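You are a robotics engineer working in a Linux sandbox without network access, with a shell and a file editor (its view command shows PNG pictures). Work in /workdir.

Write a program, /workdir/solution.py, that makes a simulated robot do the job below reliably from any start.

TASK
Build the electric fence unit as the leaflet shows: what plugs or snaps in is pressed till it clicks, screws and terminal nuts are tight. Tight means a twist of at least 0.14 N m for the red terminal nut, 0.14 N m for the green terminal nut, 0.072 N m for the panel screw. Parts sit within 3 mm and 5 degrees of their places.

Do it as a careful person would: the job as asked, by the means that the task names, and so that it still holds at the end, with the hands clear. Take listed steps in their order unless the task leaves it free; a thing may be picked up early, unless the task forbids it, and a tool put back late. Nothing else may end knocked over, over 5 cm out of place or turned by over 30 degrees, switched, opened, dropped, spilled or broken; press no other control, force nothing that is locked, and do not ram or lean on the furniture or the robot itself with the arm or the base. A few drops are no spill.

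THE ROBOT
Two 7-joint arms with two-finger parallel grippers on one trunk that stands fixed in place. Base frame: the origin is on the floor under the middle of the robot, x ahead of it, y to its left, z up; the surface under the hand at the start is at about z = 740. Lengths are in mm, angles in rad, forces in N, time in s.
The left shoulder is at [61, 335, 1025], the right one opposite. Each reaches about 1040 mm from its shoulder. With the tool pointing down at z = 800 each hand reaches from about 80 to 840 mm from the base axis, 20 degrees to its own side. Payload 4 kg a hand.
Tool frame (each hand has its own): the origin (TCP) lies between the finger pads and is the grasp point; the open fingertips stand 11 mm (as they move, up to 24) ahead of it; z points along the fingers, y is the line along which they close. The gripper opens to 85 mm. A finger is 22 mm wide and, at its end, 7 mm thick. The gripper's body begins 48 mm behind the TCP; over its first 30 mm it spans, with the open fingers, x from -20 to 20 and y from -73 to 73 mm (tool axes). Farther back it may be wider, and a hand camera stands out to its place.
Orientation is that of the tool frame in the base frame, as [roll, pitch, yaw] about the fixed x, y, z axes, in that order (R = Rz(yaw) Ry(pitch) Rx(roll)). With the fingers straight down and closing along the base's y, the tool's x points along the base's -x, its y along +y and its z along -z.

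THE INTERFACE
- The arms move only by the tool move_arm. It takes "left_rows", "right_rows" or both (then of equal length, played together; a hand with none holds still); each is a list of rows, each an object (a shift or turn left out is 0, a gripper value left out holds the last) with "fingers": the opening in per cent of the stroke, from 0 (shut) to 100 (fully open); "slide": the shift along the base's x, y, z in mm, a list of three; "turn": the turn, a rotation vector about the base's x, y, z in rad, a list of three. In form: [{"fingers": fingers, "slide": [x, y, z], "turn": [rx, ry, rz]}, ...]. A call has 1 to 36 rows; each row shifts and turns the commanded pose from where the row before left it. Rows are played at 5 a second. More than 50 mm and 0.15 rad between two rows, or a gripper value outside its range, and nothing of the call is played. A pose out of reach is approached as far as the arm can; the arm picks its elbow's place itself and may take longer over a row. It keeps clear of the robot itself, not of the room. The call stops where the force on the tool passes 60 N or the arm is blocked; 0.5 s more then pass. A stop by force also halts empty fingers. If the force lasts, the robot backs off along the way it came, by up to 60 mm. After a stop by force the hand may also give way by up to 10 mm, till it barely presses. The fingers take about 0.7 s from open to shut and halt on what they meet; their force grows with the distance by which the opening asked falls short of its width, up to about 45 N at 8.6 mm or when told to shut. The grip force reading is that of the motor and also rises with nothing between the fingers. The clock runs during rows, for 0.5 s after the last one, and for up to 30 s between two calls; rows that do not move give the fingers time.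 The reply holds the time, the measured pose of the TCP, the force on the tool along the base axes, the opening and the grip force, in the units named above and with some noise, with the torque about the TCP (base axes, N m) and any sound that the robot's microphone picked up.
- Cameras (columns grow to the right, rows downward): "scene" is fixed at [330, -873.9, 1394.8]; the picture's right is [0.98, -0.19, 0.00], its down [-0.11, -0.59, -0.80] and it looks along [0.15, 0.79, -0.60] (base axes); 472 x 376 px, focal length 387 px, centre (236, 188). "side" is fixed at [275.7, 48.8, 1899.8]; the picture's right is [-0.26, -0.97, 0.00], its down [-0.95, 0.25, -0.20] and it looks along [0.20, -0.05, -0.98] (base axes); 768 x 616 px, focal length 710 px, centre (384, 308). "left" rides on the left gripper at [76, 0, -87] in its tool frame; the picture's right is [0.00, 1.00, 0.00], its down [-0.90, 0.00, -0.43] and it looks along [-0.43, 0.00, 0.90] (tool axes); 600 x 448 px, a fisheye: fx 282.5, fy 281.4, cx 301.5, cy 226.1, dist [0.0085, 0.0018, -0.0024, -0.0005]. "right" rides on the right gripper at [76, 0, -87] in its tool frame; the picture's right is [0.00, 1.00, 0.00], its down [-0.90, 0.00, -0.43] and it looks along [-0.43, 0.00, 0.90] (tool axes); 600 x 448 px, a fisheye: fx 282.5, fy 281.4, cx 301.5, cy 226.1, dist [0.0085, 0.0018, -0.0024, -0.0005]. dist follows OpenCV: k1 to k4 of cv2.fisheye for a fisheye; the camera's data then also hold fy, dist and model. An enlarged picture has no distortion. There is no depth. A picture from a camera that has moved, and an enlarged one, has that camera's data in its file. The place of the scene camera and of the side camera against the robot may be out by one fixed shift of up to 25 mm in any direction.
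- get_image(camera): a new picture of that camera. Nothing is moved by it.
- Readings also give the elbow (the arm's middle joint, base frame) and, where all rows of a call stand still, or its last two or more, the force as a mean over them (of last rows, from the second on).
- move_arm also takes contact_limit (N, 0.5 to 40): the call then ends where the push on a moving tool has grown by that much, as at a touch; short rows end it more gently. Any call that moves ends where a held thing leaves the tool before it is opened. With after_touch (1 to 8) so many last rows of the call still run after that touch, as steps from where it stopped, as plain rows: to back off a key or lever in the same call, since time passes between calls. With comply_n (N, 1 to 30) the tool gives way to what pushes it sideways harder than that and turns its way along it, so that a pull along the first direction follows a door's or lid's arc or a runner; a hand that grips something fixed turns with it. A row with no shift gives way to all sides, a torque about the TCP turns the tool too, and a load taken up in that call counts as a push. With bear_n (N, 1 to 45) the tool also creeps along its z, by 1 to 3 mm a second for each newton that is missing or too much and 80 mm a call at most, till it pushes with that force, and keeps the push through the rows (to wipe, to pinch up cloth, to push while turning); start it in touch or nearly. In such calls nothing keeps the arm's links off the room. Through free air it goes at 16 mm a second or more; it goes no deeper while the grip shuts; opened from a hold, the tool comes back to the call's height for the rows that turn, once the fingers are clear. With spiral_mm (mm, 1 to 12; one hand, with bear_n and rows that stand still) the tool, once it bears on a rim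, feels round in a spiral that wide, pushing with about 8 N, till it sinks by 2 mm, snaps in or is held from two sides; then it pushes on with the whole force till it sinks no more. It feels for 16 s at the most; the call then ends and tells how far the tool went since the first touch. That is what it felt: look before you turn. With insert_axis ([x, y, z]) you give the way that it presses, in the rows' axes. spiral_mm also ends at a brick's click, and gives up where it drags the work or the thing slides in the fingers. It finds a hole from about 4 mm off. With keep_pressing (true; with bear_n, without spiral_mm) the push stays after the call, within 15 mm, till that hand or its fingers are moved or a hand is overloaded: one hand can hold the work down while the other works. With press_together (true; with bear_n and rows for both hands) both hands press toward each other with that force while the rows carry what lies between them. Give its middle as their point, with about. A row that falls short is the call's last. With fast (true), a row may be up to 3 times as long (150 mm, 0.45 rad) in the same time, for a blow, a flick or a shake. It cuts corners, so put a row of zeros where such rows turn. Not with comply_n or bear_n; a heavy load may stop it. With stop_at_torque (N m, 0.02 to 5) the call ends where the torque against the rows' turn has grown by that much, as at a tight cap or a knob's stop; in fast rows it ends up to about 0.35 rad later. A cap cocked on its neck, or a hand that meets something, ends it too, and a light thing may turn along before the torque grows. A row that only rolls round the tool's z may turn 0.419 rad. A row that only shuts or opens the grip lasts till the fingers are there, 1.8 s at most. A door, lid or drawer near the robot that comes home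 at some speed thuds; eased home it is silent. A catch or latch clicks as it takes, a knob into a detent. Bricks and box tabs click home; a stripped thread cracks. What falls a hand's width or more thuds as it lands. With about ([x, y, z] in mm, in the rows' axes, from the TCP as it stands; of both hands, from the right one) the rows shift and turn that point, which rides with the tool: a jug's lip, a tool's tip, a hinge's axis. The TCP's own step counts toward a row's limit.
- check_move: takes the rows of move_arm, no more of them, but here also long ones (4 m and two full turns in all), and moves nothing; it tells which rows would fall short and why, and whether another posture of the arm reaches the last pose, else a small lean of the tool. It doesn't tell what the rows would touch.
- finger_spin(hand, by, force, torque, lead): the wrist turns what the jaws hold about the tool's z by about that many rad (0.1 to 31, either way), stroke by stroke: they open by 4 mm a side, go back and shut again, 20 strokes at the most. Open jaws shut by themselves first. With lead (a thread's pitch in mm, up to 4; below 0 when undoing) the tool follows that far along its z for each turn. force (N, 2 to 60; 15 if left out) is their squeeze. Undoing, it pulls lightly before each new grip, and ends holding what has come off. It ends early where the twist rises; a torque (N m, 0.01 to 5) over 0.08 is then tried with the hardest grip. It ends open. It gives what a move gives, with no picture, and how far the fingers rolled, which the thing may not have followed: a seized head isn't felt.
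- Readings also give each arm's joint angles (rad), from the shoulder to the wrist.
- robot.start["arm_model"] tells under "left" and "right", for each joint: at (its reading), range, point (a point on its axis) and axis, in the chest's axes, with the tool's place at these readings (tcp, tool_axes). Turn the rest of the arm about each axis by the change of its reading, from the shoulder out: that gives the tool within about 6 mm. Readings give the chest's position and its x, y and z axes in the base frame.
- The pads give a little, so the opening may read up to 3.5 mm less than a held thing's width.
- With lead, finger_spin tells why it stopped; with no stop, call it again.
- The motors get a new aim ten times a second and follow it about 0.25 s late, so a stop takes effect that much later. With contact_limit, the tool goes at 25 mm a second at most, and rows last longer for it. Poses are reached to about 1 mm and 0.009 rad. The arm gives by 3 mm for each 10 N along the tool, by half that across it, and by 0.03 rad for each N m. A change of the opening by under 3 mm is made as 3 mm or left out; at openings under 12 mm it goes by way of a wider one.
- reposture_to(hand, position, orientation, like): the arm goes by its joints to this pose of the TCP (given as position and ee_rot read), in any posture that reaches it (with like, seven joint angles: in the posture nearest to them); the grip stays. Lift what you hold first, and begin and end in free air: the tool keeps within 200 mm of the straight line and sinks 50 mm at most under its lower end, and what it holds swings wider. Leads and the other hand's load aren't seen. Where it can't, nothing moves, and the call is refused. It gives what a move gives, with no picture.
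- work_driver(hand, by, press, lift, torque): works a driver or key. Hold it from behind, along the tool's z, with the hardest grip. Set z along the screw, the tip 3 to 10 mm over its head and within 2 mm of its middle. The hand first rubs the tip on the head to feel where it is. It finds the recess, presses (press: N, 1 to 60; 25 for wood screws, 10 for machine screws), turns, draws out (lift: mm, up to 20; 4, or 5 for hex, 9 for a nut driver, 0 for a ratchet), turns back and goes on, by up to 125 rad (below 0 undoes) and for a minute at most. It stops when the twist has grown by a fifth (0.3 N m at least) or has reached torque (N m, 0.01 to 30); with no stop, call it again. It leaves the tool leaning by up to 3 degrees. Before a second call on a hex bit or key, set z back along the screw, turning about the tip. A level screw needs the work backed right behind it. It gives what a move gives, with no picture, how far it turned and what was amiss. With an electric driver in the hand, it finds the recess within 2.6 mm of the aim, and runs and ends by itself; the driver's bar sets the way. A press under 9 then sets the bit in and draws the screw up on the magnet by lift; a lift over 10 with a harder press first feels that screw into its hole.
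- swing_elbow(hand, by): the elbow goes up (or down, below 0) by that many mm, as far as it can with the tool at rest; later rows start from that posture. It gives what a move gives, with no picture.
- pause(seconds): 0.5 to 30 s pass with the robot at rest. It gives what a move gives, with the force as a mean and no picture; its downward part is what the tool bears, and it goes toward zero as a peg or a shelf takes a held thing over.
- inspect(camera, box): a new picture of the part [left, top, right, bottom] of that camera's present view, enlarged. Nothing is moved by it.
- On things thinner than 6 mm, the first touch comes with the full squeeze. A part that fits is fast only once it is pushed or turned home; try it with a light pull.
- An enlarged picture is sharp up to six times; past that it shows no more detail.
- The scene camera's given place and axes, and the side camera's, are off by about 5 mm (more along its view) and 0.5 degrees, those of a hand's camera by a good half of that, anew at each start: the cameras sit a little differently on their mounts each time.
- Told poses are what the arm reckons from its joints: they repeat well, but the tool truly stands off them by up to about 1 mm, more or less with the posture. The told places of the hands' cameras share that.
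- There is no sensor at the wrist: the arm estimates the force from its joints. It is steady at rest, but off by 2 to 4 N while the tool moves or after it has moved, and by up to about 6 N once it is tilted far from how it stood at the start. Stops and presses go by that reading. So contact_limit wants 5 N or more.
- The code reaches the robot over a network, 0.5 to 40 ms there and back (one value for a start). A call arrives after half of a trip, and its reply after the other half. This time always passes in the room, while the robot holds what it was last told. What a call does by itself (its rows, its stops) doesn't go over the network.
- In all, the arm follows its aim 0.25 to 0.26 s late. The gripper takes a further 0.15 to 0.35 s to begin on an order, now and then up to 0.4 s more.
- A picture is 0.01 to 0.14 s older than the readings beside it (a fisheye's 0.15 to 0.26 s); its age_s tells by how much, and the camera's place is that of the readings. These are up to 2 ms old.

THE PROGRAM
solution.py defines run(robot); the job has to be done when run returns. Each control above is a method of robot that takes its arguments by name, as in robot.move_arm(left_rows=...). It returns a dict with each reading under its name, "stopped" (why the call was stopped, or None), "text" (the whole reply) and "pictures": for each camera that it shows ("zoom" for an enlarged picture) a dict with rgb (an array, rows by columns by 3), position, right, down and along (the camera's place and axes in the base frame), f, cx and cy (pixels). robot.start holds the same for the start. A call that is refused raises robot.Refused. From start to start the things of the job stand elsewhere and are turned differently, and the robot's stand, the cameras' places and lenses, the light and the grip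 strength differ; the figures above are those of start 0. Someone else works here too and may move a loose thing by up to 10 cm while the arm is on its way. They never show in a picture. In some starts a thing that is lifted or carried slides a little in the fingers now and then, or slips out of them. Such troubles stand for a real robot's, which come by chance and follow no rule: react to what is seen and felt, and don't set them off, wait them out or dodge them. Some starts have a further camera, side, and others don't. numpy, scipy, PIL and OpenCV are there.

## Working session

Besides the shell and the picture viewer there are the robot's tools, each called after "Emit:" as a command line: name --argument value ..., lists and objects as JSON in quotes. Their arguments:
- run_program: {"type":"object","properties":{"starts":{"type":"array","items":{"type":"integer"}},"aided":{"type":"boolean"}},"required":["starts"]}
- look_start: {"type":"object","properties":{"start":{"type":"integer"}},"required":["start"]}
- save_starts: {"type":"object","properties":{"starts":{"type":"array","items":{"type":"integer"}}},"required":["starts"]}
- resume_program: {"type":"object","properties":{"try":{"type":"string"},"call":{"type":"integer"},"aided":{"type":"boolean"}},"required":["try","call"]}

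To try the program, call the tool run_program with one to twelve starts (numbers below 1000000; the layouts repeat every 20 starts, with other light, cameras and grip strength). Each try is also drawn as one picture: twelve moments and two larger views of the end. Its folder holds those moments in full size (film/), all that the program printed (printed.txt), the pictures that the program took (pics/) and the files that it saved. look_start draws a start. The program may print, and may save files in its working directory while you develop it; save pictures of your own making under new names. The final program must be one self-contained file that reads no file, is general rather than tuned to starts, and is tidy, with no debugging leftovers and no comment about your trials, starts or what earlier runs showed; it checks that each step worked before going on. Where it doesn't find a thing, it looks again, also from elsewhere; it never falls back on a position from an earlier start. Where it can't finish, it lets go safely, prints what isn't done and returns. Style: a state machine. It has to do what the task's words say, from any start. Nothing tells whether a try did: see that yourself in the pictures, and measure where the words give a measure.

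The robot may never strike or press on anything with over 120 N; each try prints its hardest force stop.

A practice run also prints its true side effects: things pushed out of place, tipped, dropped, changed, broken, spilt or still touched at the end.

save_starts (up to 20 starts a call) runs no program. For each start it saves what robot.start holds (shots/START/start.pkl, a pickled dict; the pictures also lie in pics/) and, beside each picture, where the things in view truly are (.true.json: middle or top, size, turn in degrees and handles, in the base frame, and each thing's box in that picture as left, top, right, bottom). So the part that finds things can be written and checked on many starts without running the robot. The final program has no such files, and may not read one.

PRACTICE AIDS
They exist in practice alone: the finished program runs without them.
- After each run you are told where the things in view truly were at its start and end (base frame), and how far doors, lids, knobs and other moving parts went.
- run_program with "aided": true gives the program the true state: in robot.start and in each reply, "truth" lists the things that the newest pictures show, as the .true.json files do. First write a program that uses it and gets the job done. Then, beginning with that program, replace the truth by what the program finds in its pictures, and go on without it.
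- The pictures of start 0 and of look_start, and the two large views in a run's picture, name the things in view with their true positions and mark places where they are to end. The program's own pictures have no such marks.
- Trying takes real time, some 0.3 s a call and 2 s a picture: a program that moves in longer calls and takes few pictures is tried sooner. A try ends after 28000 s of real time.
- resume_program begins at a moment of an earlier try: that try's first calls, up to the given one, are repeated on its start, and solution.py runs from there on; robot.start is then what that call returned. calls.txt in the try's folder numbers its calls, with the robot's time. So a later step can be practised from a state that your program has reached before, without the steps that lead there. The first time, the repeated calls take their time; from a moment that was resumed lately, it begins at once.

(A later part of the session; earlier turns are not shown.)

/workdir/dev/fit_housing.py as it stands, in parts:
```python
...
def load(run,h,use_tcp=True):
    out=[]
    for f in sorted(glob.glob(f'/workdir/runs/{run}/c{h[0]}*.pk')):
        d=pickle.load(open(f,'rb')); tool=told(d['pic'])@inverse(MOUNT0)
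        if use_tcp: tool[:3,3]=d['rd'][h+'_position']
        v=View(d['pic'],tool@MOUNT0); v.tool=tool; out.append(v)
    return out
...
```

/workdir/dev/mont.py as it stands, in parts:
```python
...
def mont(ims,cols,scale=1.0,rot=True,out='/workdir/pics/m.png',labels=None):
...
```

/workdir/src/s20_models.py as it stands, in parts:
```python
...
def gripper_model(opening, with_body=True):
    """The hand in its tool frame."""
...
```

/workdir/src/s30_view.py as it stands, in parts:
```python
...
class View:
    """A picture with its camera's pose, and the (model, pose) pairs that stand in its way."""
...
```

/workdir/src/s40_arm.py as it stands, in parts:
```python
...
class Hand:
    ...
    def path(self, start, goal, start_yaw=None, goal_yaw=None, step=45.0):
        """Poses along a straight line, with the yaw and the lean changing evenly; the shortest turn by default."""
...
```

```bash
cd /workdir; cat src/s00_head.py src/s10_geometry.py src/s20_models.py
```

```text
import itertools
import math

import cv2
import numpy as np
from scipy import ndimage
from scipy.spatial import ConvexHull
from scipy.spatial.transform import Rotation
# ----------------------------------------------------------------------------
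# Geometry
# ----------------------------------------------------------------------------

UP = np.array([0.0, 0.0, 1.0])
DEG = math.pi / 180


def pose(position=(0, 0, 0), turn=(0, 0, 0)):
    """4x4 pose from a position and a rotation vector."""
    T = np.eye(4)
    T[:3, :3] = cv2.Rodrigues(np.array(turn, float))[0]
    T[:3, 3] = position
    return T


def flat_pose(x, y, z, yaw=0.0):
    return pose((x, y, z), (0, 0, yaw))


def inverse(T):
    out = np.eye(4)
    out[:3, :3] = T[:3, :3].T
    out[:3, 3] = -T[:3, :3].T @ T[:3, 3]
    return out


def carry(T, points):
    return np.asarray(points, float) @ T[:3, :3].T + T[:3, 3]


def shifted(T, by):
    out = T.copy()
    out[:3, 3] += by
    return out


def turn_between(A, B):
    """Rotation vector, in the outer frame, that takes pose A's axes to pose B's."""
    return Rotation.from_matrix(B[:3, :3] @ A[:3, :3].T).as_rotvec()


def yaw_of(T):
    return math.atan2(T[1, 0] - T[0, 1], T[0, 0] + T[1, 1])


def lean_of(T):
    return math.acos(np.clip(T[2, 2], -1, 1))


def wrap(angle):
    return (angle + math.pi) % (2 * math.pi) - math.pi


def unit(v):
    v = np.asarray(v, float)
    return v / (np.linalg.norm(v, axis=-1, keepdims=True) + 1e-12)


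def rectangle(sx, sy, z, at=(0, 0)):
    return np.array([(at[0] + a * sx / 2, at[1] + b * sy / 2, z)
                     for a, b in ((1, 1), (-1, 1), (-1, -1), (1, -1))], float)


def circle(diameter, z, at=(0, 0), sides=20):
    a = np.arange(sides) * 2 * math.pi / sides
    r = diameter / 2 / (1 - (math.pi / sides) ** 2 / 3)
    return np.stack([at[0] + r * np.cos(a), at[1] + r * np.sin(a), np.full(sides, float(z))], 1)


class Solid:
    """A convex piece. `edges` is "all", "outline" (a smooth body) or "none" (it only hides)."""

    def __init__(self, points, colour, edges="all"):
        hull = ConvexHull(np.asarray(points, float))
        self.colour = colour
        self.corners = hull.points[hull.vertices]
        _, first, face = np.unique(np.round(hull.equations, 4) + 0.0, axis=0,
                                   return_index=True, return_inverse=True)
        face = face.ravel()
        self.planes = hull.equations[first]
        self.edges = []
        for i, simplex in enumerate(hull.simplices if edges != "none" else []):
            for k, j in enumerate(hull.neighbors[i]):
                if j > i and face[i] != face[j]:
                    a, b = hull.points[np.delete(simplex, k)]
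                    na, nb = self.planes[face[i], :3], self.planes[face[j], :3]
                    sharp = edges == "all" and na @ nb < math.cos(35 * DEG)
                    self.edges.append(np.concatenate([a, b, na, nb, [sharp]]))


def box(sx, sy, z0, z1, colour, at=(0, 0), edges="all"):
    return Solid(np.vstack([rectangle(sx, sy, z0, at), rectangle(sx, sy, z1, at)]), colour, edges)


def rounded_box(sx, sy, z0, z1, radius, colour, at=(0, 0)):
    core = np.vstack([rectangle(sx - 2 * radius, sy - 2 * radius, z, at) for z in (z0 + radius, z1 - radius)])
    ball = unit([v for v in itertools.product((-1, 0, 1), repeat=3) if any(v)]) * radius
    return Solid((core[:, None] + ball).reshape(-1, 3), colour, "outline")


def turned(profile, colour, at=(0, 0), edges="all", sides=20):
    """A solid of revolution from (diameter, z) pairs."""
    return Solid(np.vstack([circle(d, z, at, sides) for d, z in profile]), colour, edges)


class Model:
    """Convex solids, and marks: closed lines drawn on them, each with the way that it faces."""

    def __init__(self, solids, marks=()):
        self.solids = list(solids)
        self.planes = np.vstack([s.planes for s in self.solids])
        self.first_plane = np.cumsum([0] + [len(s.planes) for s in self.solids[:-1]])
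        self.corners = np.vstack([s.corners for s in self.solids])
        self.low, self.high = self.corners.min(0), self.corners.max(0)
        self.middle = (self.low + self.high) / 2
        edges = [e for s in self.solids for e in s.edges]
        for mark in marks:
            line, facing = mark if isinstance(mark, tuple) else (mark, UP)
            edges += [np.concatenate([a, b, facing, facing, [1]]) for a, b in zip(line, np.roll(line, -1, 0))]
        self.edges = np.array(edges).reshape(-1, 13)

    def cast(self, eye, ways, margin=0.0):
        """Rays eye + t * way: t of the first hit (inf for none) and the solid that is hit."""
        slope = ways @ self.planes[:, :3].T
        slope[np.abs(slope) < 1e-9] = 1e-9
        t = -(self.planes[:, :3] @ eye + self.planes[:, 3] - margin) / slope
        enter = np.maximum.reduceat(np.where(slope < 0, t, -np.inf), self.first_plane, 1)
        leave = np.minimum.reduceat(np.where(slope > 0, t, np.inf), self.first_plane, 1)
        enter[(enter > leave) | (leave < 0)] = np.inf
        return enter.min(1), enter.argmin(1)

    def hides(self, eye, points, margin=-0.05):
        return self.cast(eye, points - eye, margin)[0] < 1

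    def gap(self, points):
        """A lower bound of each point's distance from the model; below 0 inside."""
        height = points @ self.planes[:, :3].T + self.planes[:, 3]
        return np.maximum.reduceat(height, self.first_plane, 1).min(1)

    def seen_edges(self, eye, spacing):
        """Points on the edges that show from `eye`, with the edges' directions."""
        a, b = self.edges[:, :3], self.edges[:, 3:6]
        to_eye = unit(eye - (a + b) / 2)
        fa, fb = (self.edges[:, 6:9] * to_eye).sum(1), (self.edges[:, 9:12] * to_eye).sum(1)
        shown = np.where(self.edges[:, 12] > 0, np.maximum(fa, fb) > 0.02, (fa > 0) != (fb > 0))
        a, b = a[shown], b[shown]
        length = np.linalg.norm(b - a, axis=1)
        count = np.diff(np.floor(np.concatenate([[0], np.cumsum(length)]) / spacing + 0.5)).astype(int)
        which = np.repeat(np.arange(len(a)), count)
        part = (np.arange(len(which)) - np.repeat(np.cumsum(count) - count, count) + 0.5) / count[which]
        points = a[which] + part[:, None] * (b - a)[which]
        free = ~self.hides(eye, points)
        return points[free], unit((b - a)[which])[free]
# ----------------------------------------------------------------------------
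# The kit. A part's frame has its origin in the middle of its foot and the axes
# that it has when fitted: x to the back of the unit, y to its left, z up.
# ----------------------------------------------------------------------------

RIM = 83.0
FLOOR = 10.0
BOARD_SEAT = 28.0
SOCKET_TOP = 10.6
PANEL_TOP = 18.0
POSTS = ((0, 108), (0, -108))
ROCKER_HOLES = tuple((-52, y) for y in (92, 62, 32, 2))
STUDS = {"red": (50, -30), "green": (50, -85)}


def housing_model():
    solids = [box(3, 240, 0, RIM, "white", (x, 0), "none") for x in (83.5, -83.5)]
    solids += [box(170, 3, 0, RIM, "white", (0, y), "none") for y in (118.5, -118.5)]
    solids += [turned([(14, 0), (14, RIM)], "white", at, "none", 12) for at in POSTS]
    solids += [box(170, 240, 0, FLOOR, "white", edges="none")]
    marks = [rectangle(170, 240, RIM), rectangle(164, 234, RIM)]
    marks += [circle(d, RIM, at) for at in POSTS for d in (5, 14)]
    return Model(solids, marks)


def block_model(sx, sy, height, radius, colour, terminal, extra=()):
    top = max([height] + [s.corners[:, 2].max() for s in extra])
    terminals = [box(8, 5.6, height - 1, max(height + 1, top), "gold", (0, y)) for y in (terminal, -terminal)]
    return Model([rounded_box(sx, sy, 0, height, radius, colour), *terminals, *extra])


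def siren_model():
    return Model([turned([(36, 0), (42, 3), (42, 33), (36, 36)], "black"),
                  turned([(27.7, 35), (27.7, 36.3)], "gold"), turned([(8, 35), (8, 36.5)], "black")])


def board_model():
    solids = [box(56, 110, 0, 2, "board"), box(28, 16, 2, 31.8, "metal", (0, 2.8), "none"),
              box(12, 22, 2, SOCKET_TOP, "orange", (0, 33.8)), box(22, 11, 2, SOCKET_TOP, "red", (0, -22)),
              box(22, 11, 2, SOCKET_TOP, "yellow", (0, -43))]
    solids += [turned([(7.5, 2), (7.5, 13)], "any", at, "none", 8) for at in ((21, 33), (-22, 42), (-17, 17), (19, -31))]
    return Model(solids, [circle(2.8, 2, (x, y), 10) for x in (24, -24) for y in (51, -51)])


def fuse_model(colour):
    return Model([box(19, 5.2, 7, 21, colour), box(14.2, 3.4, 0, 7, "any", edges="none")])


def relay_model():
    return Model([box(22, 22, 7, 29, "orange"), box(4.2, 14.2, 0, 7, "any", edges="none")])


def panel_model():
    z = PANEL_TOP
    solids = [box(178, 248, 0, z, "white"), box(14.7, 102, 42, 51.5, "black")]
    solids += [box(14.7, 10, z, 42, "black", (0, y)) for y in (46, -46)]
    solids += [box(5, 236, z - 1, z + 0.1, "red", (-83, 0), "none")]
    solids += [turned([(29.7, z), (29.7, z + 2)], colour, at) for colour, at in STUDS.items()]
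    solids += [turned([(6, z), (6, 38)], "any", at, "none", 8) for at in (*STUDS.values(), (-52, -46))]
    marks = [rectangle(19.8, 13.8, z, at) for at in ROCKER_HOLES] + [circle(5.6, z, at, 12) for at in POSTS]
    return Model(solids, marks + [rectangle(22.4, 44.4, z, (52, 62)), circle(12.4, z, (-52, -94))])


def screw_model():
    return Model([turned([(3.6, 0), (5, 0.7), (5, 12)], "metal", sides=12),
                  turned([(8.8, 12), (8.8, 15), (7.5, 16)], "metal", sides=12)])


def rocker_model(colour):
    halves = [Solid([(x, y, z) for y in (7.75, -7.75) for x, z in ((0, 17), (0, 21.6), (end, 17), (end, 23.7))], colour)
              for end in (10.65, -10.65)]
    return Model([box(19.4, 13.5, 1, 13, "black"), box(24, 18, 13, 17.7, "black"), *halves])


def knob_model():
    return Model([turned([(22.4, 0), (21.7, 17)], "grey"), turned([(14, 16), (14, 17.3)], "grey")])


def lamp_model():
    return Model([turned([(10, 0), (12.4, 1.2), (12.4, 11)], "black"),
                  turned([(15, 11), (18, 12.2), (18, 13.8), (15, 15)], "metal"),
                  turned([(10, 15), (14.5, 17.5), (14.5, 22), (9, 25)], "amber")])


def display_model():
    return Model([box(22, 44, 1, 12, "black"), box(28, 50, 12, 20.2, "black"), box(19.4, 42, 19, 20.8, "wine")])


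def nut_model(colour):
    return Model([turned([(20, 0), (20, 5.5)], colour), turned([(20, 5.5), (25.6, 7.3), (25.6, 20), (21.6, 22)], colour)])


def tip_length(opening):
    """How far the fingertips stand ahead of the TCP."""
    return math.sqrt(57.15 ** 2 - (opening / 2 - 5.1) ** 2) - 32.2


def gripper_model(opening, with_body=True):
    """The hand in its tool frame."""
    tip, inner = tip_length(opening), opening / 2
    solids = []
    for side in (1, -1):
        def piece(half_width, outline):
            return Solid([(x, side * y, z) for x in (half_width, -half_width) for y, z in outline], "black")
        solids += [piece(11, [(inner, tip), (inner + 7.5, tip), (inner + 12.7, tip - 5), (inner + 13.3, tip - 41), (inner, tip - 41)]),
                   piece(13.5, [(inner + 3, tip - 38), (inner + 14, tip - 38.5), (inner + 29, tip - 46), (inner + 33.5, tip - 53), (inner + 3, tip - 56)]),
                   piece(19.5, [(inner + 2, tip - 48), (inner + 14, tip - 48), (20, -90), (6, -80)]),
                   piece(13.5, [(inner + 33.5, tip - 53), (inner + 18, tip - 48), (30, -95), (63 + 0.12 * opening, -64 - 0.28 * opening), (66, -100)])]
    if with_body:
        solids += [box(40, 76, -70, -48, "black"), box(76, 84, -150, -62, "black"), box(26, 60, -123, -81, "black", (-44, 0)),
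                   box(66, 50, -120, -80, "black", (68, 0)), box(130, 110, -330, -130, "white", (17, 0))]
    return Model(solids)


HOUSING = housing_model()
```

```bash
cd /workdir; cat src/s30_view.py src/s40_arm.py
```

```text
# ----------------------------------------------------------------------------
# Pictures, and fitting models to their edges
# ----------------------------------------------------------------------------

EDGE_NOISE = 1.5


class Lens:
    """A camera's projection. Pixel places are array indices."""

    def __init__(self, picture):
        self.f = np.array([picture["f"], picture.get("fy", picture["f"])], float)
        self.centre = np.array([picture["cx"], picture["cy"]], float) - 0.5
        self.dist = picture.get("dist")
        self.size = np.array(picture["rgb"].shape[1::-1])

    def bend(self, angle):
        k, a2 = self.dist, angle * angle
        return angle * (1 + a2 * (k[0] + a2 * (k[1] + a2 * (k[2] + a2 * k[3]))))

    def project(self, p):
        if self.dist is None:
            return self.centre + self.f * p[..., :2] / np.maximum(p[..., 2:], 1e-3)
        r = np.linalg.norm(p[..., :2], axis=-1, keepdims=True) + 1e-9
        return self.centre + self.f * p[..., :2] / r * self.bend(np.arctan2(r, p[..., 2:]))

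    def ray(self, uv):
        m = (np.asarray(uv, float) - self.centre) / self.f
        if self.dist is None:
            return unit(np.concatenate([m, np.ones_like(m[..., :1])], -1))
        r = np.linalg.norm(m, axis=-1, keepdims=True) + 1e-9
        angle = r
        for _ in range(3):
            angle = angle + r - self.bend(angle)
        return np.concatenate([m / r * np.sin(angle), np.cos(angle)], -1)

    def shows(self, uv, border=3):
        inside = ((uv >= border) & (uv <= self.size - 1 - border)).all(-1)
        if self.dist is not None:
            inside &= np.linalg.norm((uv - self.centre) / self.f, axis=-1) < 1.03
        return inside


class View:
    """A picture with its camera's pose, and the (model, pose) pairs that stand in its way."""

    def __init__(self, picture, camera, blockers=()):
        self.lens = Lens(picture)
        self.rgb = np.asarray(picture["rgb"], np.float32)
        self.camera = camera
        self.blockers = list(blockers)
        self.slopes = {}

    @property
    def eye(self):
        return self.camera[:3, 3]

    def project(self, points):
        return self.lens.project((points - self.eye) @ self.camera[:3, :3])

    def ray(self, uv):
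        return self.lens.ray(uv) @ self.camera[:3, :3].T

    def on_level(self, uv, z):
        way = self.ray(uv)
        return self.eye + way * (z - self.eye[2]) / np.minimum(way[..., 2:], -1e-3)

    def mm_per_pixel(self, point):
        depth = (point - self.eye) @ self.camera[:3, 2] if self.lens.dist is None else np.linalg.norm(point - self.eye)
        return max(depth, 1.0) / self.lens.f[0]

    def open_to(self, points, margin=1.0):
        """Which points are in the picture with no blocker before them."""
        free = self.lens.shows(self.project(points))
        for model, T in self.blockers:
            back = inverse(T)
            free[free] = ~model.hides(carry(back, self.eye), carry(back, points[free]), margin)
        return free

    def slope(self, blur):
        """The gradients of the picture's three channels, along its columns and its rows."""
        if blur not in self.slopes:
            soft = cv2.GaussianBlur(16 * np.sqrt(self.rgb + 12), (0, 0), blur)
            self.slopes[blur] = [cv2.Sobel(soft, cv2.CV_32F, dx, 1 - dx, ksize=1) / 2 for dx in (1, 0)]
        return self.slopes[blur]

    def contrast(self, uv, normals, blur):
        """How strongly the colour changes across lines with these normals, as the height of a step."""
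        gx, gy = (sample(g, uv) for g in self.slope(blur))
        across = gx * normals[..., :1] + gy * normals[..., 1:]
        along = gy * normals[..., :1] - gx * normals[..., 1:]
        return 2.5 * blur * np.maximum(np.linalg.norm(across, axis=-1) - np.linalg.norm(along, axis=-1), 0)


def sample(image, uv):
    """Bilinear samples of an image at an array of pixel places of any shape."""
    flat = np.asarray(uv, np.float32).reshape(-1, 2)
    grid = np.zeros((len(flat) // 512 + 1, 512, 2), np.float32)
    grid.reshape(-1, 2)[:len(flat)] = flat
    got = cv2.remap(image, grid, None, cv2.INTER_LINEAR, borderMode=cv2.BORDER_REPLICATE)
    return got.reshape(-1, *image.shape[2:])[:len(flat)].reshape(*uv.shape[:-1], *image.shape[2:])


class Outline:
    """The edge points of a model that a view should show, and where it does show them."""

    def __init__(self, view, model, T, pixels=5.0, margin=1.0):
        self.view = view
        self.scale = view.mm_per_pixel(carry(T, model.middle))
        points, ways = model.seen_edges(carry(inverse(T), view.eye), pixels * self.scale)
        free = view.open_to(carry(T, points), margin)
        self.points, ways = points[free], ways[free]
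        self.uv = view.project(carry(T, self.points))
        tangent = unit(view.project(carry(T, self.points + 0.1 * ways)) - self.uv)
        self.normals = np.stack([-tangent[:, 1], tangent[:, 0]], 1)
        self.expected = len(self.points)

    def snap(self, reach):
        """Moves each point to the best edge within `reach` pixels; drops those that have none."""
        steps = np.arange(-reach - 1, reach + 1.01, 0.5)
        places = self.uv[:, None] + steps[:, None] * self.normals[:, None]
        c = self.view.contrast(places, self.normals[:, None], 1.0)
        left, mid, right = c[:, :-2], c[:, 1:-1], c[:, 2:]
        worth = np.where((mid >= left) & (mid > right) & (mid > 5), np.sqrt(np.minimum(mid, 60)), 0)
        worth = worth * np.exp(-0.5 * (steps[1:-1] / (0.7 * reach)) ** 2)
        rows, best = np.arange(len(c)), worth.argmax(1)
        left, mid, right = left[rows, best], mid[rows, best], right[rows, best]
        offset = steps[best + 1] + 0.25 * (left - right) / np.minimum(left - 2 * mid + right, -1e-6)
        keep = worth[rows, best] > 0
        self.uv = (self.uv + offset[:, None] * self.normals)[keep]
        self.points, self.normals = self.points[keep], self.normals[keep]
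        self.weights = np.minimum(mid[keep] / 25, 1)
        return self

    def misses(self, T, camera=None):
        """Distances in pixels from the model's edges at pose T to the edges found."""
        camera = self.view.camera if camera is None else camera
        uv = self.view.lens.project(carry(inverse(camera) @ T, self.points))
        return ((uv - self.uv) * self.normals).sum(1)


def robust_fit(misses, weights, x, spread, scale, rounds=4):
    """Least squares that ignores outliers; x has a prior of mean 0 and the given spread."""
    spread = np.maximum(np.asarray(spread, float), 1e-6)
    for _ in range(rounds):
        r = misses(x)
        J = np.stack([(misses(x + 1e-4 * e) - r) / 1e-4 for e in np.eye(len(x))], 1)
        w = weights / (1 + (r / scale) ** 2) ** 2 / EDGE_NOISE ** 2
        information = J.T @ (w[:, None] * J) + np.diag(spread ** -2)
        x = x - np.linalg.solve(information, J.T @ (w * r) + x / spread ** 2)
    return x



def fit_pose(views, model, T, spread, reach_mm=4.0):
    """Moves a model to the edges in the views. `spread` is how far it may shift and turn in its own
    frame. Gives the pose, and the share of the model's visible edges that is found there."""
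    x = np.zeros(6)

    def at(x):
        return T @ pose(model.middle + x[:3], x[3:]) @ pose(-model.middle)

    scale = min(v.mm_per_pixel(carry(T, model.middle)) for v in views)
    reach = max(reach_mm / scale, 3.0)
    while True:
        outlines = [Outline(v, model, at(x)).snap(round(reach)) for v in views]
        weights = np.concatenate([o.weights for o in outlines])
        if len(weights) < 8:
            return T, 0.0

        def misses(x):
            return np.concatenate([o.misses(at(x)) for o in outlines])

        x = robust_fit(misses, weights, x, spread, max(reach / 2, 1), 3)
        if reach <= 2:
            return at(x), (np.abs(misses(x)) < max(1.2, 0.3 / scale)).sum() / sum(o.expected for o in outlines)
        reach = max(0.6 * reach, 2)
# ----------------------------------------------------------------------------
# The arms
# ----------------------------------------------------------------------------

POINTING_DOWN = pose(turn=(0, math.pi, 0))
WRIST_LENGTH = 309.5
REACH = 724.0
STROKE = 85.0
CAMERA_PITCH = 0.445
NOMINAL_MOUNT = np.array([[0, -math.cos(CAMERA_PITCH), -math.sin(CAMERA_PITCH), 76.0],
                          [1, 0, 0, 0],
                          [0, -math.sin(CAMERA_PITCH), math.cos(CAMERA_PITCH), -87.5],
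                          [0, 0, 0, 1]])
CLEAR_VIEW = (158, 4, 442, 288)


def tool_pose(position, yaw=0.0, lean=(0, 0, 0)):
    """The tool pointing down, turned by yaw (0: camera towards the robot), then leant."""
    return pose(position, lean) @ pose(turn=(0, 0, yaw)) @ POINTING_DOWN


def yaw_and_lean(T):
    """Inverse of tool_pose for the tool's orientation."""
    axis = np.array([T[1, 2], -T[0, 2], 0])
    lean = unit(axis) * math.atan2(np.linalg.norm(axis), -T[2, 2])
    return yaw_of(pose(turn=-lean) @ T @ POINTING_DOWN), lean


def turned_about(T, point, turn):
    return pose(point, turn) @ shifted(T, -np.asarray(point, float))


class Hand:
    """One arm with its gripper and camera: its last readings, and moves to absolute poses."""

    def __init__(self, robot, name):
        self.robot, self.name = robot, name
        self.side = 1 if name == "left" else -1
        self.shoulder = np.array(robot.start["chest position"]) + robot.start["arm_model"][name]["point"][1]
        self.fisheye = Lens(robot.get_image(camera=name)["pictures"][name])
        self.mount = NOMINAL_MOUNT.copy()
        self.heard = []
        self.read(robot.start)

    def read(self, reply):
        self.reply = reply
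        self.pose = pose(reply[self.name + "_position"], Rotation.from_euler("xyz", reply[self.name + "_ee_rot"]).as_rotvec())
        self.force = np.array(reply[self.name + "_force"], float)
        self.opening = float(reply[self.name + "_grip_width"])
        self.elbow = np.array(reply[self.name + "_elbow"], float)
        forearm = self.position - WRIST_LENGTH * self.pose[:3, 2] - self.elbow
        wound = math.atan2(forearm[1], forearm[0]) + self.side * (math.pi - reply[self.name + "_joint angles"][6])
        self.yaw = wound + wrap(yaw_and_lean(self.pose)[0] - wound)
        if reply.get("heard"):
            self.heard.append(str(reply["heard"]))
        return reply

    @property
    def position(self):
        return self.pose[:3, 3].copy()

    def stretch(self, T):
        """Distance from the shoulder to the wrist when the tool is at T."""
        return float(np.linalg.norm(T[:3, 3] - WRIST_LENGTH * T[:3, 2] - self.shoulder))

    def bearing(self, position):
        return math.atan2(position[1] - self.shoulder[1], position[0] - self.shoulder[0])

    def twist(self, T):
        """How far the last joint is from the middle of its range when the tool is at T."""
        return wrap(yaw_and_lean(T)[0] - self.bearing(T[:3, 3] - WRIST_LENGTH * T[:3, 2]) - math.pi)

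    def winding(self, T):
        """T's yaw, counted so that the wrist stays within its range."""
        return self.bearing(T[:3, 3] - WRIST_LENGTH * T[:3, 2]) + self.side * math.pi + self.twist(T)

    def within_reach(self, T, pivot=None, reach=REACH):
        """T, leant away from the shoulder about a pivot (or its TCP) as far as the reach demands."""
        if self.stretch(T) <= reach:
            return T
        pivot = T[:3, 3] if pivot is None else pivot
        axis = np.cross(unit((pivot - self.shoulder) * (1, 1, 0)), UP)
        low, high = 0.0, 1.0
        for _ in range(10):
            middle = (low + high) / 2
            low, high = (middle, high) if self.stretch(turned_about(T, pivot, middle * axis)) > reach else (low, middle)
        return turned_about(T, pivot, high * axis)

    def path(self, start, goal, start_yaw=None, goal_yaw=None, step=45.0):
        """Poses along a straight line, with the yaw and the lean changing evenly; the shortest turn by default."""
        (yaw0, lean0), (yaw1, lean1) = yaw_and_lean(start), yaw_and_lean(goal)
        yaw0, yaw1 = (yaw0, yaw0 + wrap(yaw1 - yaw0)) if start_yaw is None else (start_yaw, goal_yaw)
        shift = goal[:3, 3] - start[:3, 3]
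        reach = max(REACH, self.stretch(start), self.stretch(goal)) + 0.5
        count = max(1, math.ceil(max(np.linalg.norm(shift) / step, abs(yaw1 - yaw0) / 0.135, np.linalg.norm(lean1 - lean0) / 0.135)))
        while True:
            poses = [self.within_reach(tool_pose(start[:3, 3] + s * shift, yaw0 + s * (yaw1 - yaw0), lean0 + s * (lean1 - lean0)),
                                       reach=reach) for s in np.arange(1, count + 1) / count]
            if max(np.linalg.norm(turn_between(a, b)) for a, b in zip([start] + poses, poses)) < 0.147:
                return poses
            count += 1 + count // 6

    def play(self, poses, opening=None, rest=0, **options):
        """Plays one row for each pose, then `rest` still rows. True where nothing cut them short."""
        chain = [self.pose, *poses]
        rows = [{"slide": (b - a)[:3, 3].tolist(), "turn": turn_between(a, b).tolist()} for a, b in zip(chain, chain[1:])]
        rows += [{"slide": [0, 0, 0]} for _ in range(rest)]
        if opening is not None:
            rows[0]["fingers"] = float(np.clip(100 * opening / STROKE, 0, 100))
        for first in range(0, len(rows), 36):
            reply = self.read(self.robot.move_arm(**{self.name + "_rows": rows[first:first + 36]}, **options))
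            if reply["stopped"] or "out of reach" in reply["text"]:
                return False
        return True

    def slide(self, goal, step=45.0, **options):
        return self.play(self.path(self.pose, goal, step=step), **options)

    def rise(self, by, step=30.0, **options):
        return self.slide(self.within_reach(shifted(self.pose, by * UP), reach=max(REACH, self.stretch(self.pose))), step, **options)

    def trim(self, goal):
        """Brings the tool exactly to a pose nearby. The arm leaves out tiny steps, so it goes by a detour."""
        for _ in range(3):
            miss, turn = goal[:3, 3] - self.position, np.linalg.norm(turn_between(self.pose, goal))
            if np.linalg.norm(miss[:2]) < 0.4 and abs(miss[2]) < 1.0 and turn < 0.25 * DEG:
                return
            detour = turned_about(goal, goal[:3, 3], UP * (1.2 * DEG if turn > 0.15 * DEG else 0))
            self.play(self.path(self.pose, shifted(detour, (0, 1.5, 3))) + [goal], rest=2)

    def grip(self, opening):
        self.play([], opening, rest=1)
        return self.opening

    def look(self, points=None, blockers=(), box=None):
        """A picture; enlarged to a box, or to just hold `points`, if given. The arm must be at rest."""
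        if points is not None:
            uv = self.fisheye.project(carry(inverse(self.pose @ self.mount), points))
            low, high = (np.clip(bound, 40, self.fisheye.size - 40) for bound in (uv.min(0), uv.max(0)))
            half = np.maximum((high - low) / 2, 40)
            box = (*np.maximum((low + high) / 2 - half, 0), *np.minimum((low + high) / 2 + half, self.fisheye.size))
        if box is None:
            picture = self.robot.get_image(camera=self.name)["pictures"][self.name]
        else:
            picture = self.robot.inspect(camera=self.name, box=[int(v) for v in box])["pictures"]["zoom"]
        axes = np.stack([picture["right"], picture["down"], picture["along"]], 1)
        tool = pose(self.position, Rotation.from_matrix(axes @ NOMINAL_MOUNT[:3, :3].T).as_rotvec())
        view = View(picture, tool @ self.mount, [*blockers, (gripper_model(self.opening, False), tool)])
        view.tool, view.hand = tool, self
        return view

    def viewpoint(self, target, distance, twist=0.0, lean=(0, 0, 0)):
        """The tool's pose from which the camera has `target` in the middle of its clear view."""
        T = tool_pose((0, 0, 0), self.bearing(target) + math.pi + twist, lean)
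        sight = carry(T, NOMINAL_MOUNT[:3, 3] + distance * unit((-0.16, 0, 1)))
        return self.within_reach(shifted(T, target - sight), np.asarray(target, float), REACH - 10)
```

```bash
cd /workdir; cat dev/dv.py dev/xl.py dev/y1.py dev/build.py dev/mont.py
```

```text
"""dev loader: exec the src modules, plus drawing helpers"""
import glob,pickle,sys,os
sys.path.insert(0,'/workdir/dev')
for f in sorted(glob.glob('/workdir/src/s*.py')):
    exec(compile(open(f).read(),f,'exec'),globals())
from mont import mont
np.set_printoptions(precision=2,suppress=True,linewidth=200)
_a=0.445
MOUNT0=np.eye(4); MOUNT0[:3,:3]=np.array([[0,1,0],[-np.cos(_a),0,-np.sin(_a)],[-np.sin(_a),0,np.cos(_a)]]).T; MOUNT0[:3,3]=(76.3,0,-87.4)
def told(p):
    T=np.eye(4); T[:3,:3]=Rotation.from_matrix(np.stack([p['right'],p['down'],p['along']],1)).as_matrix(); T[:3,3]=p['position']; return T
def draw(view,items,up=1,gamma=0.8,crop=None):
    im=(255*(view.rgb/255.)**gamma).astype(np.uint8)
    if up!=1: im=cv2.resize(im,None,fx=up,fy=up,interpolation=cv2.INTER_CUBIC)
    allu=[]
    for model,T in items:
        o=Outline(view,model,T,3.0/up*1.5)
        for u in o.uv:
            q=np.round((u+0.5)*up-0.5).astype(int); im[q[1],q[0]]=(255,0,255)
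        allu.append((o.uv+.5)*up)
    if crop is not None and len(np.vstack(allu)):
        u=np.vstack(allu); c=(u.min(0)+u.max(0))/2; x,y=np.clip(c-crop/2,0,np.array(im.shape[1::-1])-crop).astype(int); im=im[y:y+crop,x:x+crop]
    return im
def mount(pos,rv):
    M=pose(turn=np.array(rv)/1000)@MOUNT0; M[:3,3]=pos; return M
M0={'right':mount((75.7,0.8,-88.2),(-2.97,1.84,1.56)),'left':mount((75.6,0,-87.9),(-1.8,1.7,1.7))}
def v6(n,h):
    p=pickle.load(open(f'/workdir/runs/006_start0/{n}.pkl','rb')); tool=told(p)@inverse(MOUNT0)
    tool[:3,3]-={'right':(-.35,-.4,.3),'left':(-.75,-.8,-.45)}[h]
    return View(p,tool@M0[h])
def ortho_grid(v,T,hx,hy,z,res,step):
    X,Y=np.meshgrid(np.arange(hx,-hx,-res),np.arange(hy,-hy,-res),indexing='ij')
    im=sample(v.rgb,v.project(carry(T,np.stack([X,Y,0*X+z],-1)))).astype(np.uint8).copy()
    for a in np.arange(-(hx//step)*step,hx,step):
        r=min(int((hx-a)/res),len(im)-1); im[r,::5]=(255,0,255); cv2.putText(im,f'{a:g}',(0,r),0,0.35,(0,0,255))
    for a in np.arange(-(hy//step)*step,hy,step):
        c=min(int((hy-a)/res),im.shape[1]-1); im[::5,c]=(255,0,255); cv2.putText(im,f'{a:g}',(c,10),0,0.35,(0,0,255))
    return im
def ldpk(f):
    rgb,lens,cam,tool,Ts=pickle.load(open(f if f[0]=='/' else '/workdir/runs/'+f+'.pk','rb'))
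    v=View(dict(rgb=rgb,f=1,cx=0,cy=0),cam); vars(v.lens).update(lens); v.tool=tool; v.Ts=Ts; return v
def draw2(view,items,gamma=0.8,col=(255,0,255)):
    im=(255*(view.rgb/255.)**gamma).astype(np.uint8)
    for m,T in items:
        for u in np.round(Outline(view,m,T,6).uv).astype(int): im[u[1]:u[1]+2,u[0]:u[0]+2]=col
    return im
def truth(s):
    import json
    out={}
    for f in glob.glob(f'/workdir/shots/{s%20}/pics/*.true.json'):
        d=json.load(open(f))
        for t in d['things']: out[(t['name'],*t['centre'])]=t
    return list(out.values())
def housing_of(s):
    t=[t for t in truth(s) if t['name'].endswith('fuse')][0]
    return flat_pose(t['centre'][0]+175,t['centre'][1]+(225 if t['name'][0]=='r' else 265),740)
import pickle
np.set_printoptions(precision=2,suppress=True,linewidth=200)
def go(h,T,**k):
    ok=h.play(h.path(h.pose,T,h.yaw,h.winding(T)),**k)
    if not ok: print('SHORT',T[:3,3],h.position,h.reply['stopped'],[l for l in h.reply['text'].split('\n') if 'reach' in l])
    return ok
def keep(v,name,**extra):
    pickle.dump(dict(png=cv2.imencode('.png',v.rgb.astype(np.uint8))[1],lens=vars(v.lens),tool=v.tool,camera=v.camera,hand=v.hand.name,opening=v.hand.opening,**extra),open(name+'.vw','wb'))
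def run(robot):
    L,R=Hand(robot,'left'),Hand(robot,'right')
    t=[t for t in robot.start['truth'] if t['name'].endswith('fuse')][0]
    H=np.array([t['centre'][0]+175,t['centre'][1]+(225 if t['name'][0]=='r' else 265),740.])
    park=lambda h: tool_pose((300,h.side*540,1060),h.bearing((300,h.side*540))+math.pi)
    for h in (L,R): keep(h.look(),'start_'+h.name)
    go(L,park(L))
    for h in (R,L):
        k=0
        for dx,dy in ([(-140,-430),(30,-430),(200,-430),(200,-240),(30,-240),(-140,-240),(-150,-30),(150,-30)] if h is R else [(-140,420),(50,420),(50,220),(-140,220),(-150,60),(150,100)]):
            go(h,h.viewpoint(H+(dx,dy,0),370),rest=2); keep(h.look(box=CLEAR_VIEW),f's_{h.name}{k}'); k+=1
            if (dx,dy) in((150,-30),(150,100)): keep(h.look(),f'leaf_{h.name}')
        for k,(tw,ln,d) in enumerate([(0,(0,0,0),290),(h.side*1.3,(0,0,0),290),(-h.side*1.3,(0,-.1,0),270),(-h.side*2.7,(0,-.3,0),250)]):
            go(h,h.viewpoint(H+(0,0,83),d,tw,ln),rest=3); keep(h.look(carry(flat_pose(*H),rectangle(200,270,83))),f'c_{h.name}{k}')
        go(h,park(h))
import sys,glob
mods=sorted(glob.glob('/workdir/src/s*.py'))
src='\n\n'.join(open(f).read().strip('\n')+'\n' for f in mods)
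for t in sys.argv[1:]: src+='\n\n'+open(f'/workdir/dev/{t}.py').read()
open('/workdir/solution.py','w').write(src); compile(src,'solution.py','exec'); print(len(src.splitlines()),'lines')
import sys,pickle,numpy as np,cv2
from PIL import Image
def load(f):
    return pickle.load(open(f,'rb'))['rgb'] if f.endswith('.pkl') else np.array(Image.open(f).convert('RGB'))
def mont(ims,cols,scale=1.0,rot=True,out='/workdir/pics/m.png',labels=None):
    ims=[load(i) if isinstance(i,str) else i for i in ims]
    ims=[np.ascontiguousarray(i[::-1,::-1] if rot else i) for i in ims]
    ims=[cv2.resize(i,None,fx=scale,fy=scale,interpolation=cv2.INTER_AREA if scale<1 else cv2.INTER_CUBIC) for i in ims]
    ims=[np.dstack([i]*3) if i.ndim==2 else i for i in ims]
    h=max(i.shape[0] for i in ims); w=max(i.shape[1] for i in ims); rows=-(-len(ims)//cols)
    c=np.zeros((rows*h,cols*w,3),np.uint8)
    for k,i in enumerate(ims):
        y,x=(k//cols)*h,(k%cols)*w; c[y:y+i.shape[0],x:x+i.shape[1]]=i
        if labels: cv2.putText(c,str(labels[k]),(x+3,y+14),0,0.45,(255,255,0),1,cv2.LINE_AA)
    Image.fromarray(c).save(out)
if __name__=='__main__':
    import os
    mont(sys.argv[3:],int(sys.argv[1]),float(sys.argv[2]),labels=[os.path.basename(f)[:-4] for f in sys.argv[3:]])
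```

```bash
cd /workdir; cat >> dev/dv.py <<'EOF'
def ldvw(f):
    d=pickle.load(open(f if f[0]=='/' else '/workdir/runs/'+f+'.vw','rb'))
    v=View(dict(rgb=cv2.imdecode(d['png'],1),f=1,cx=0,cy=0),d['camera']); vars(v.lens).update(d['lens']); v.tool=d['tool']; v.handname=d['hand']; v.extra=d
    v.blockers=[(gripper_model(d['opening'],False),v.tool)]
    return v
EOF
cat > /tmp/a.py <<'EOF'
import sys; sys.path.insert(0,'/workdir/dev')
from dv import *
vs=[ldvw(f'020_start26/s_right{k}') for k in range(8)]
print(vs[0].rgb.shape, vs[0].lens.f)
mont([v.rgb.astype(np.uint8) for v in vs],4,0.75)
EOF
python3 /tmp/a.py
```

```text
(600, 600, 3) [417. 417.]
```

View /workdir/pics/m.png

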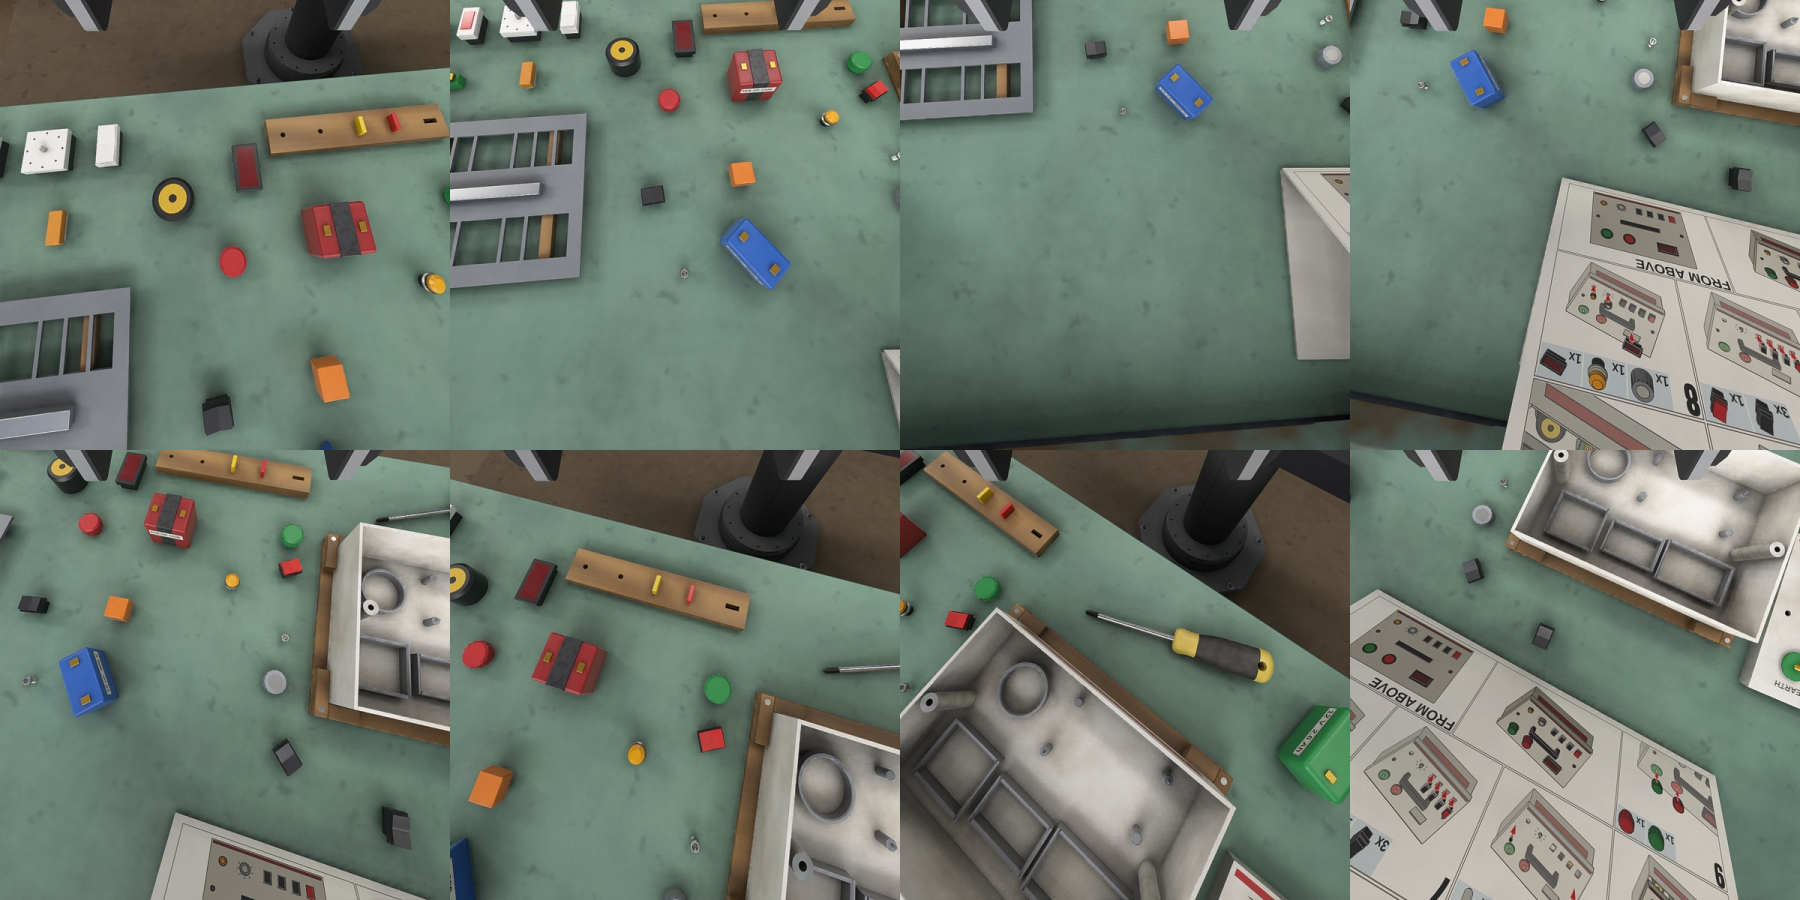

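```bash
cd /workdir; cat > /tmp/a.py <<'EOF'
import sys; sys.path.insert(0,'/workdir/dev')
from dv import *
vs=[ldvw(f'020_start26/s_left{k}') for k in range(6)]+[ldvw(f'020_start26/c_left{k}') for k in range(4)]+[ldvw(f'020_start26/{k}') for k in ('leaf_left','start_right')]
mont([v.rgb.astype(np.uint8) for v in vs],4,0.62)
EOF
python3 /tmp/a.py
```

```text
(no output)
```

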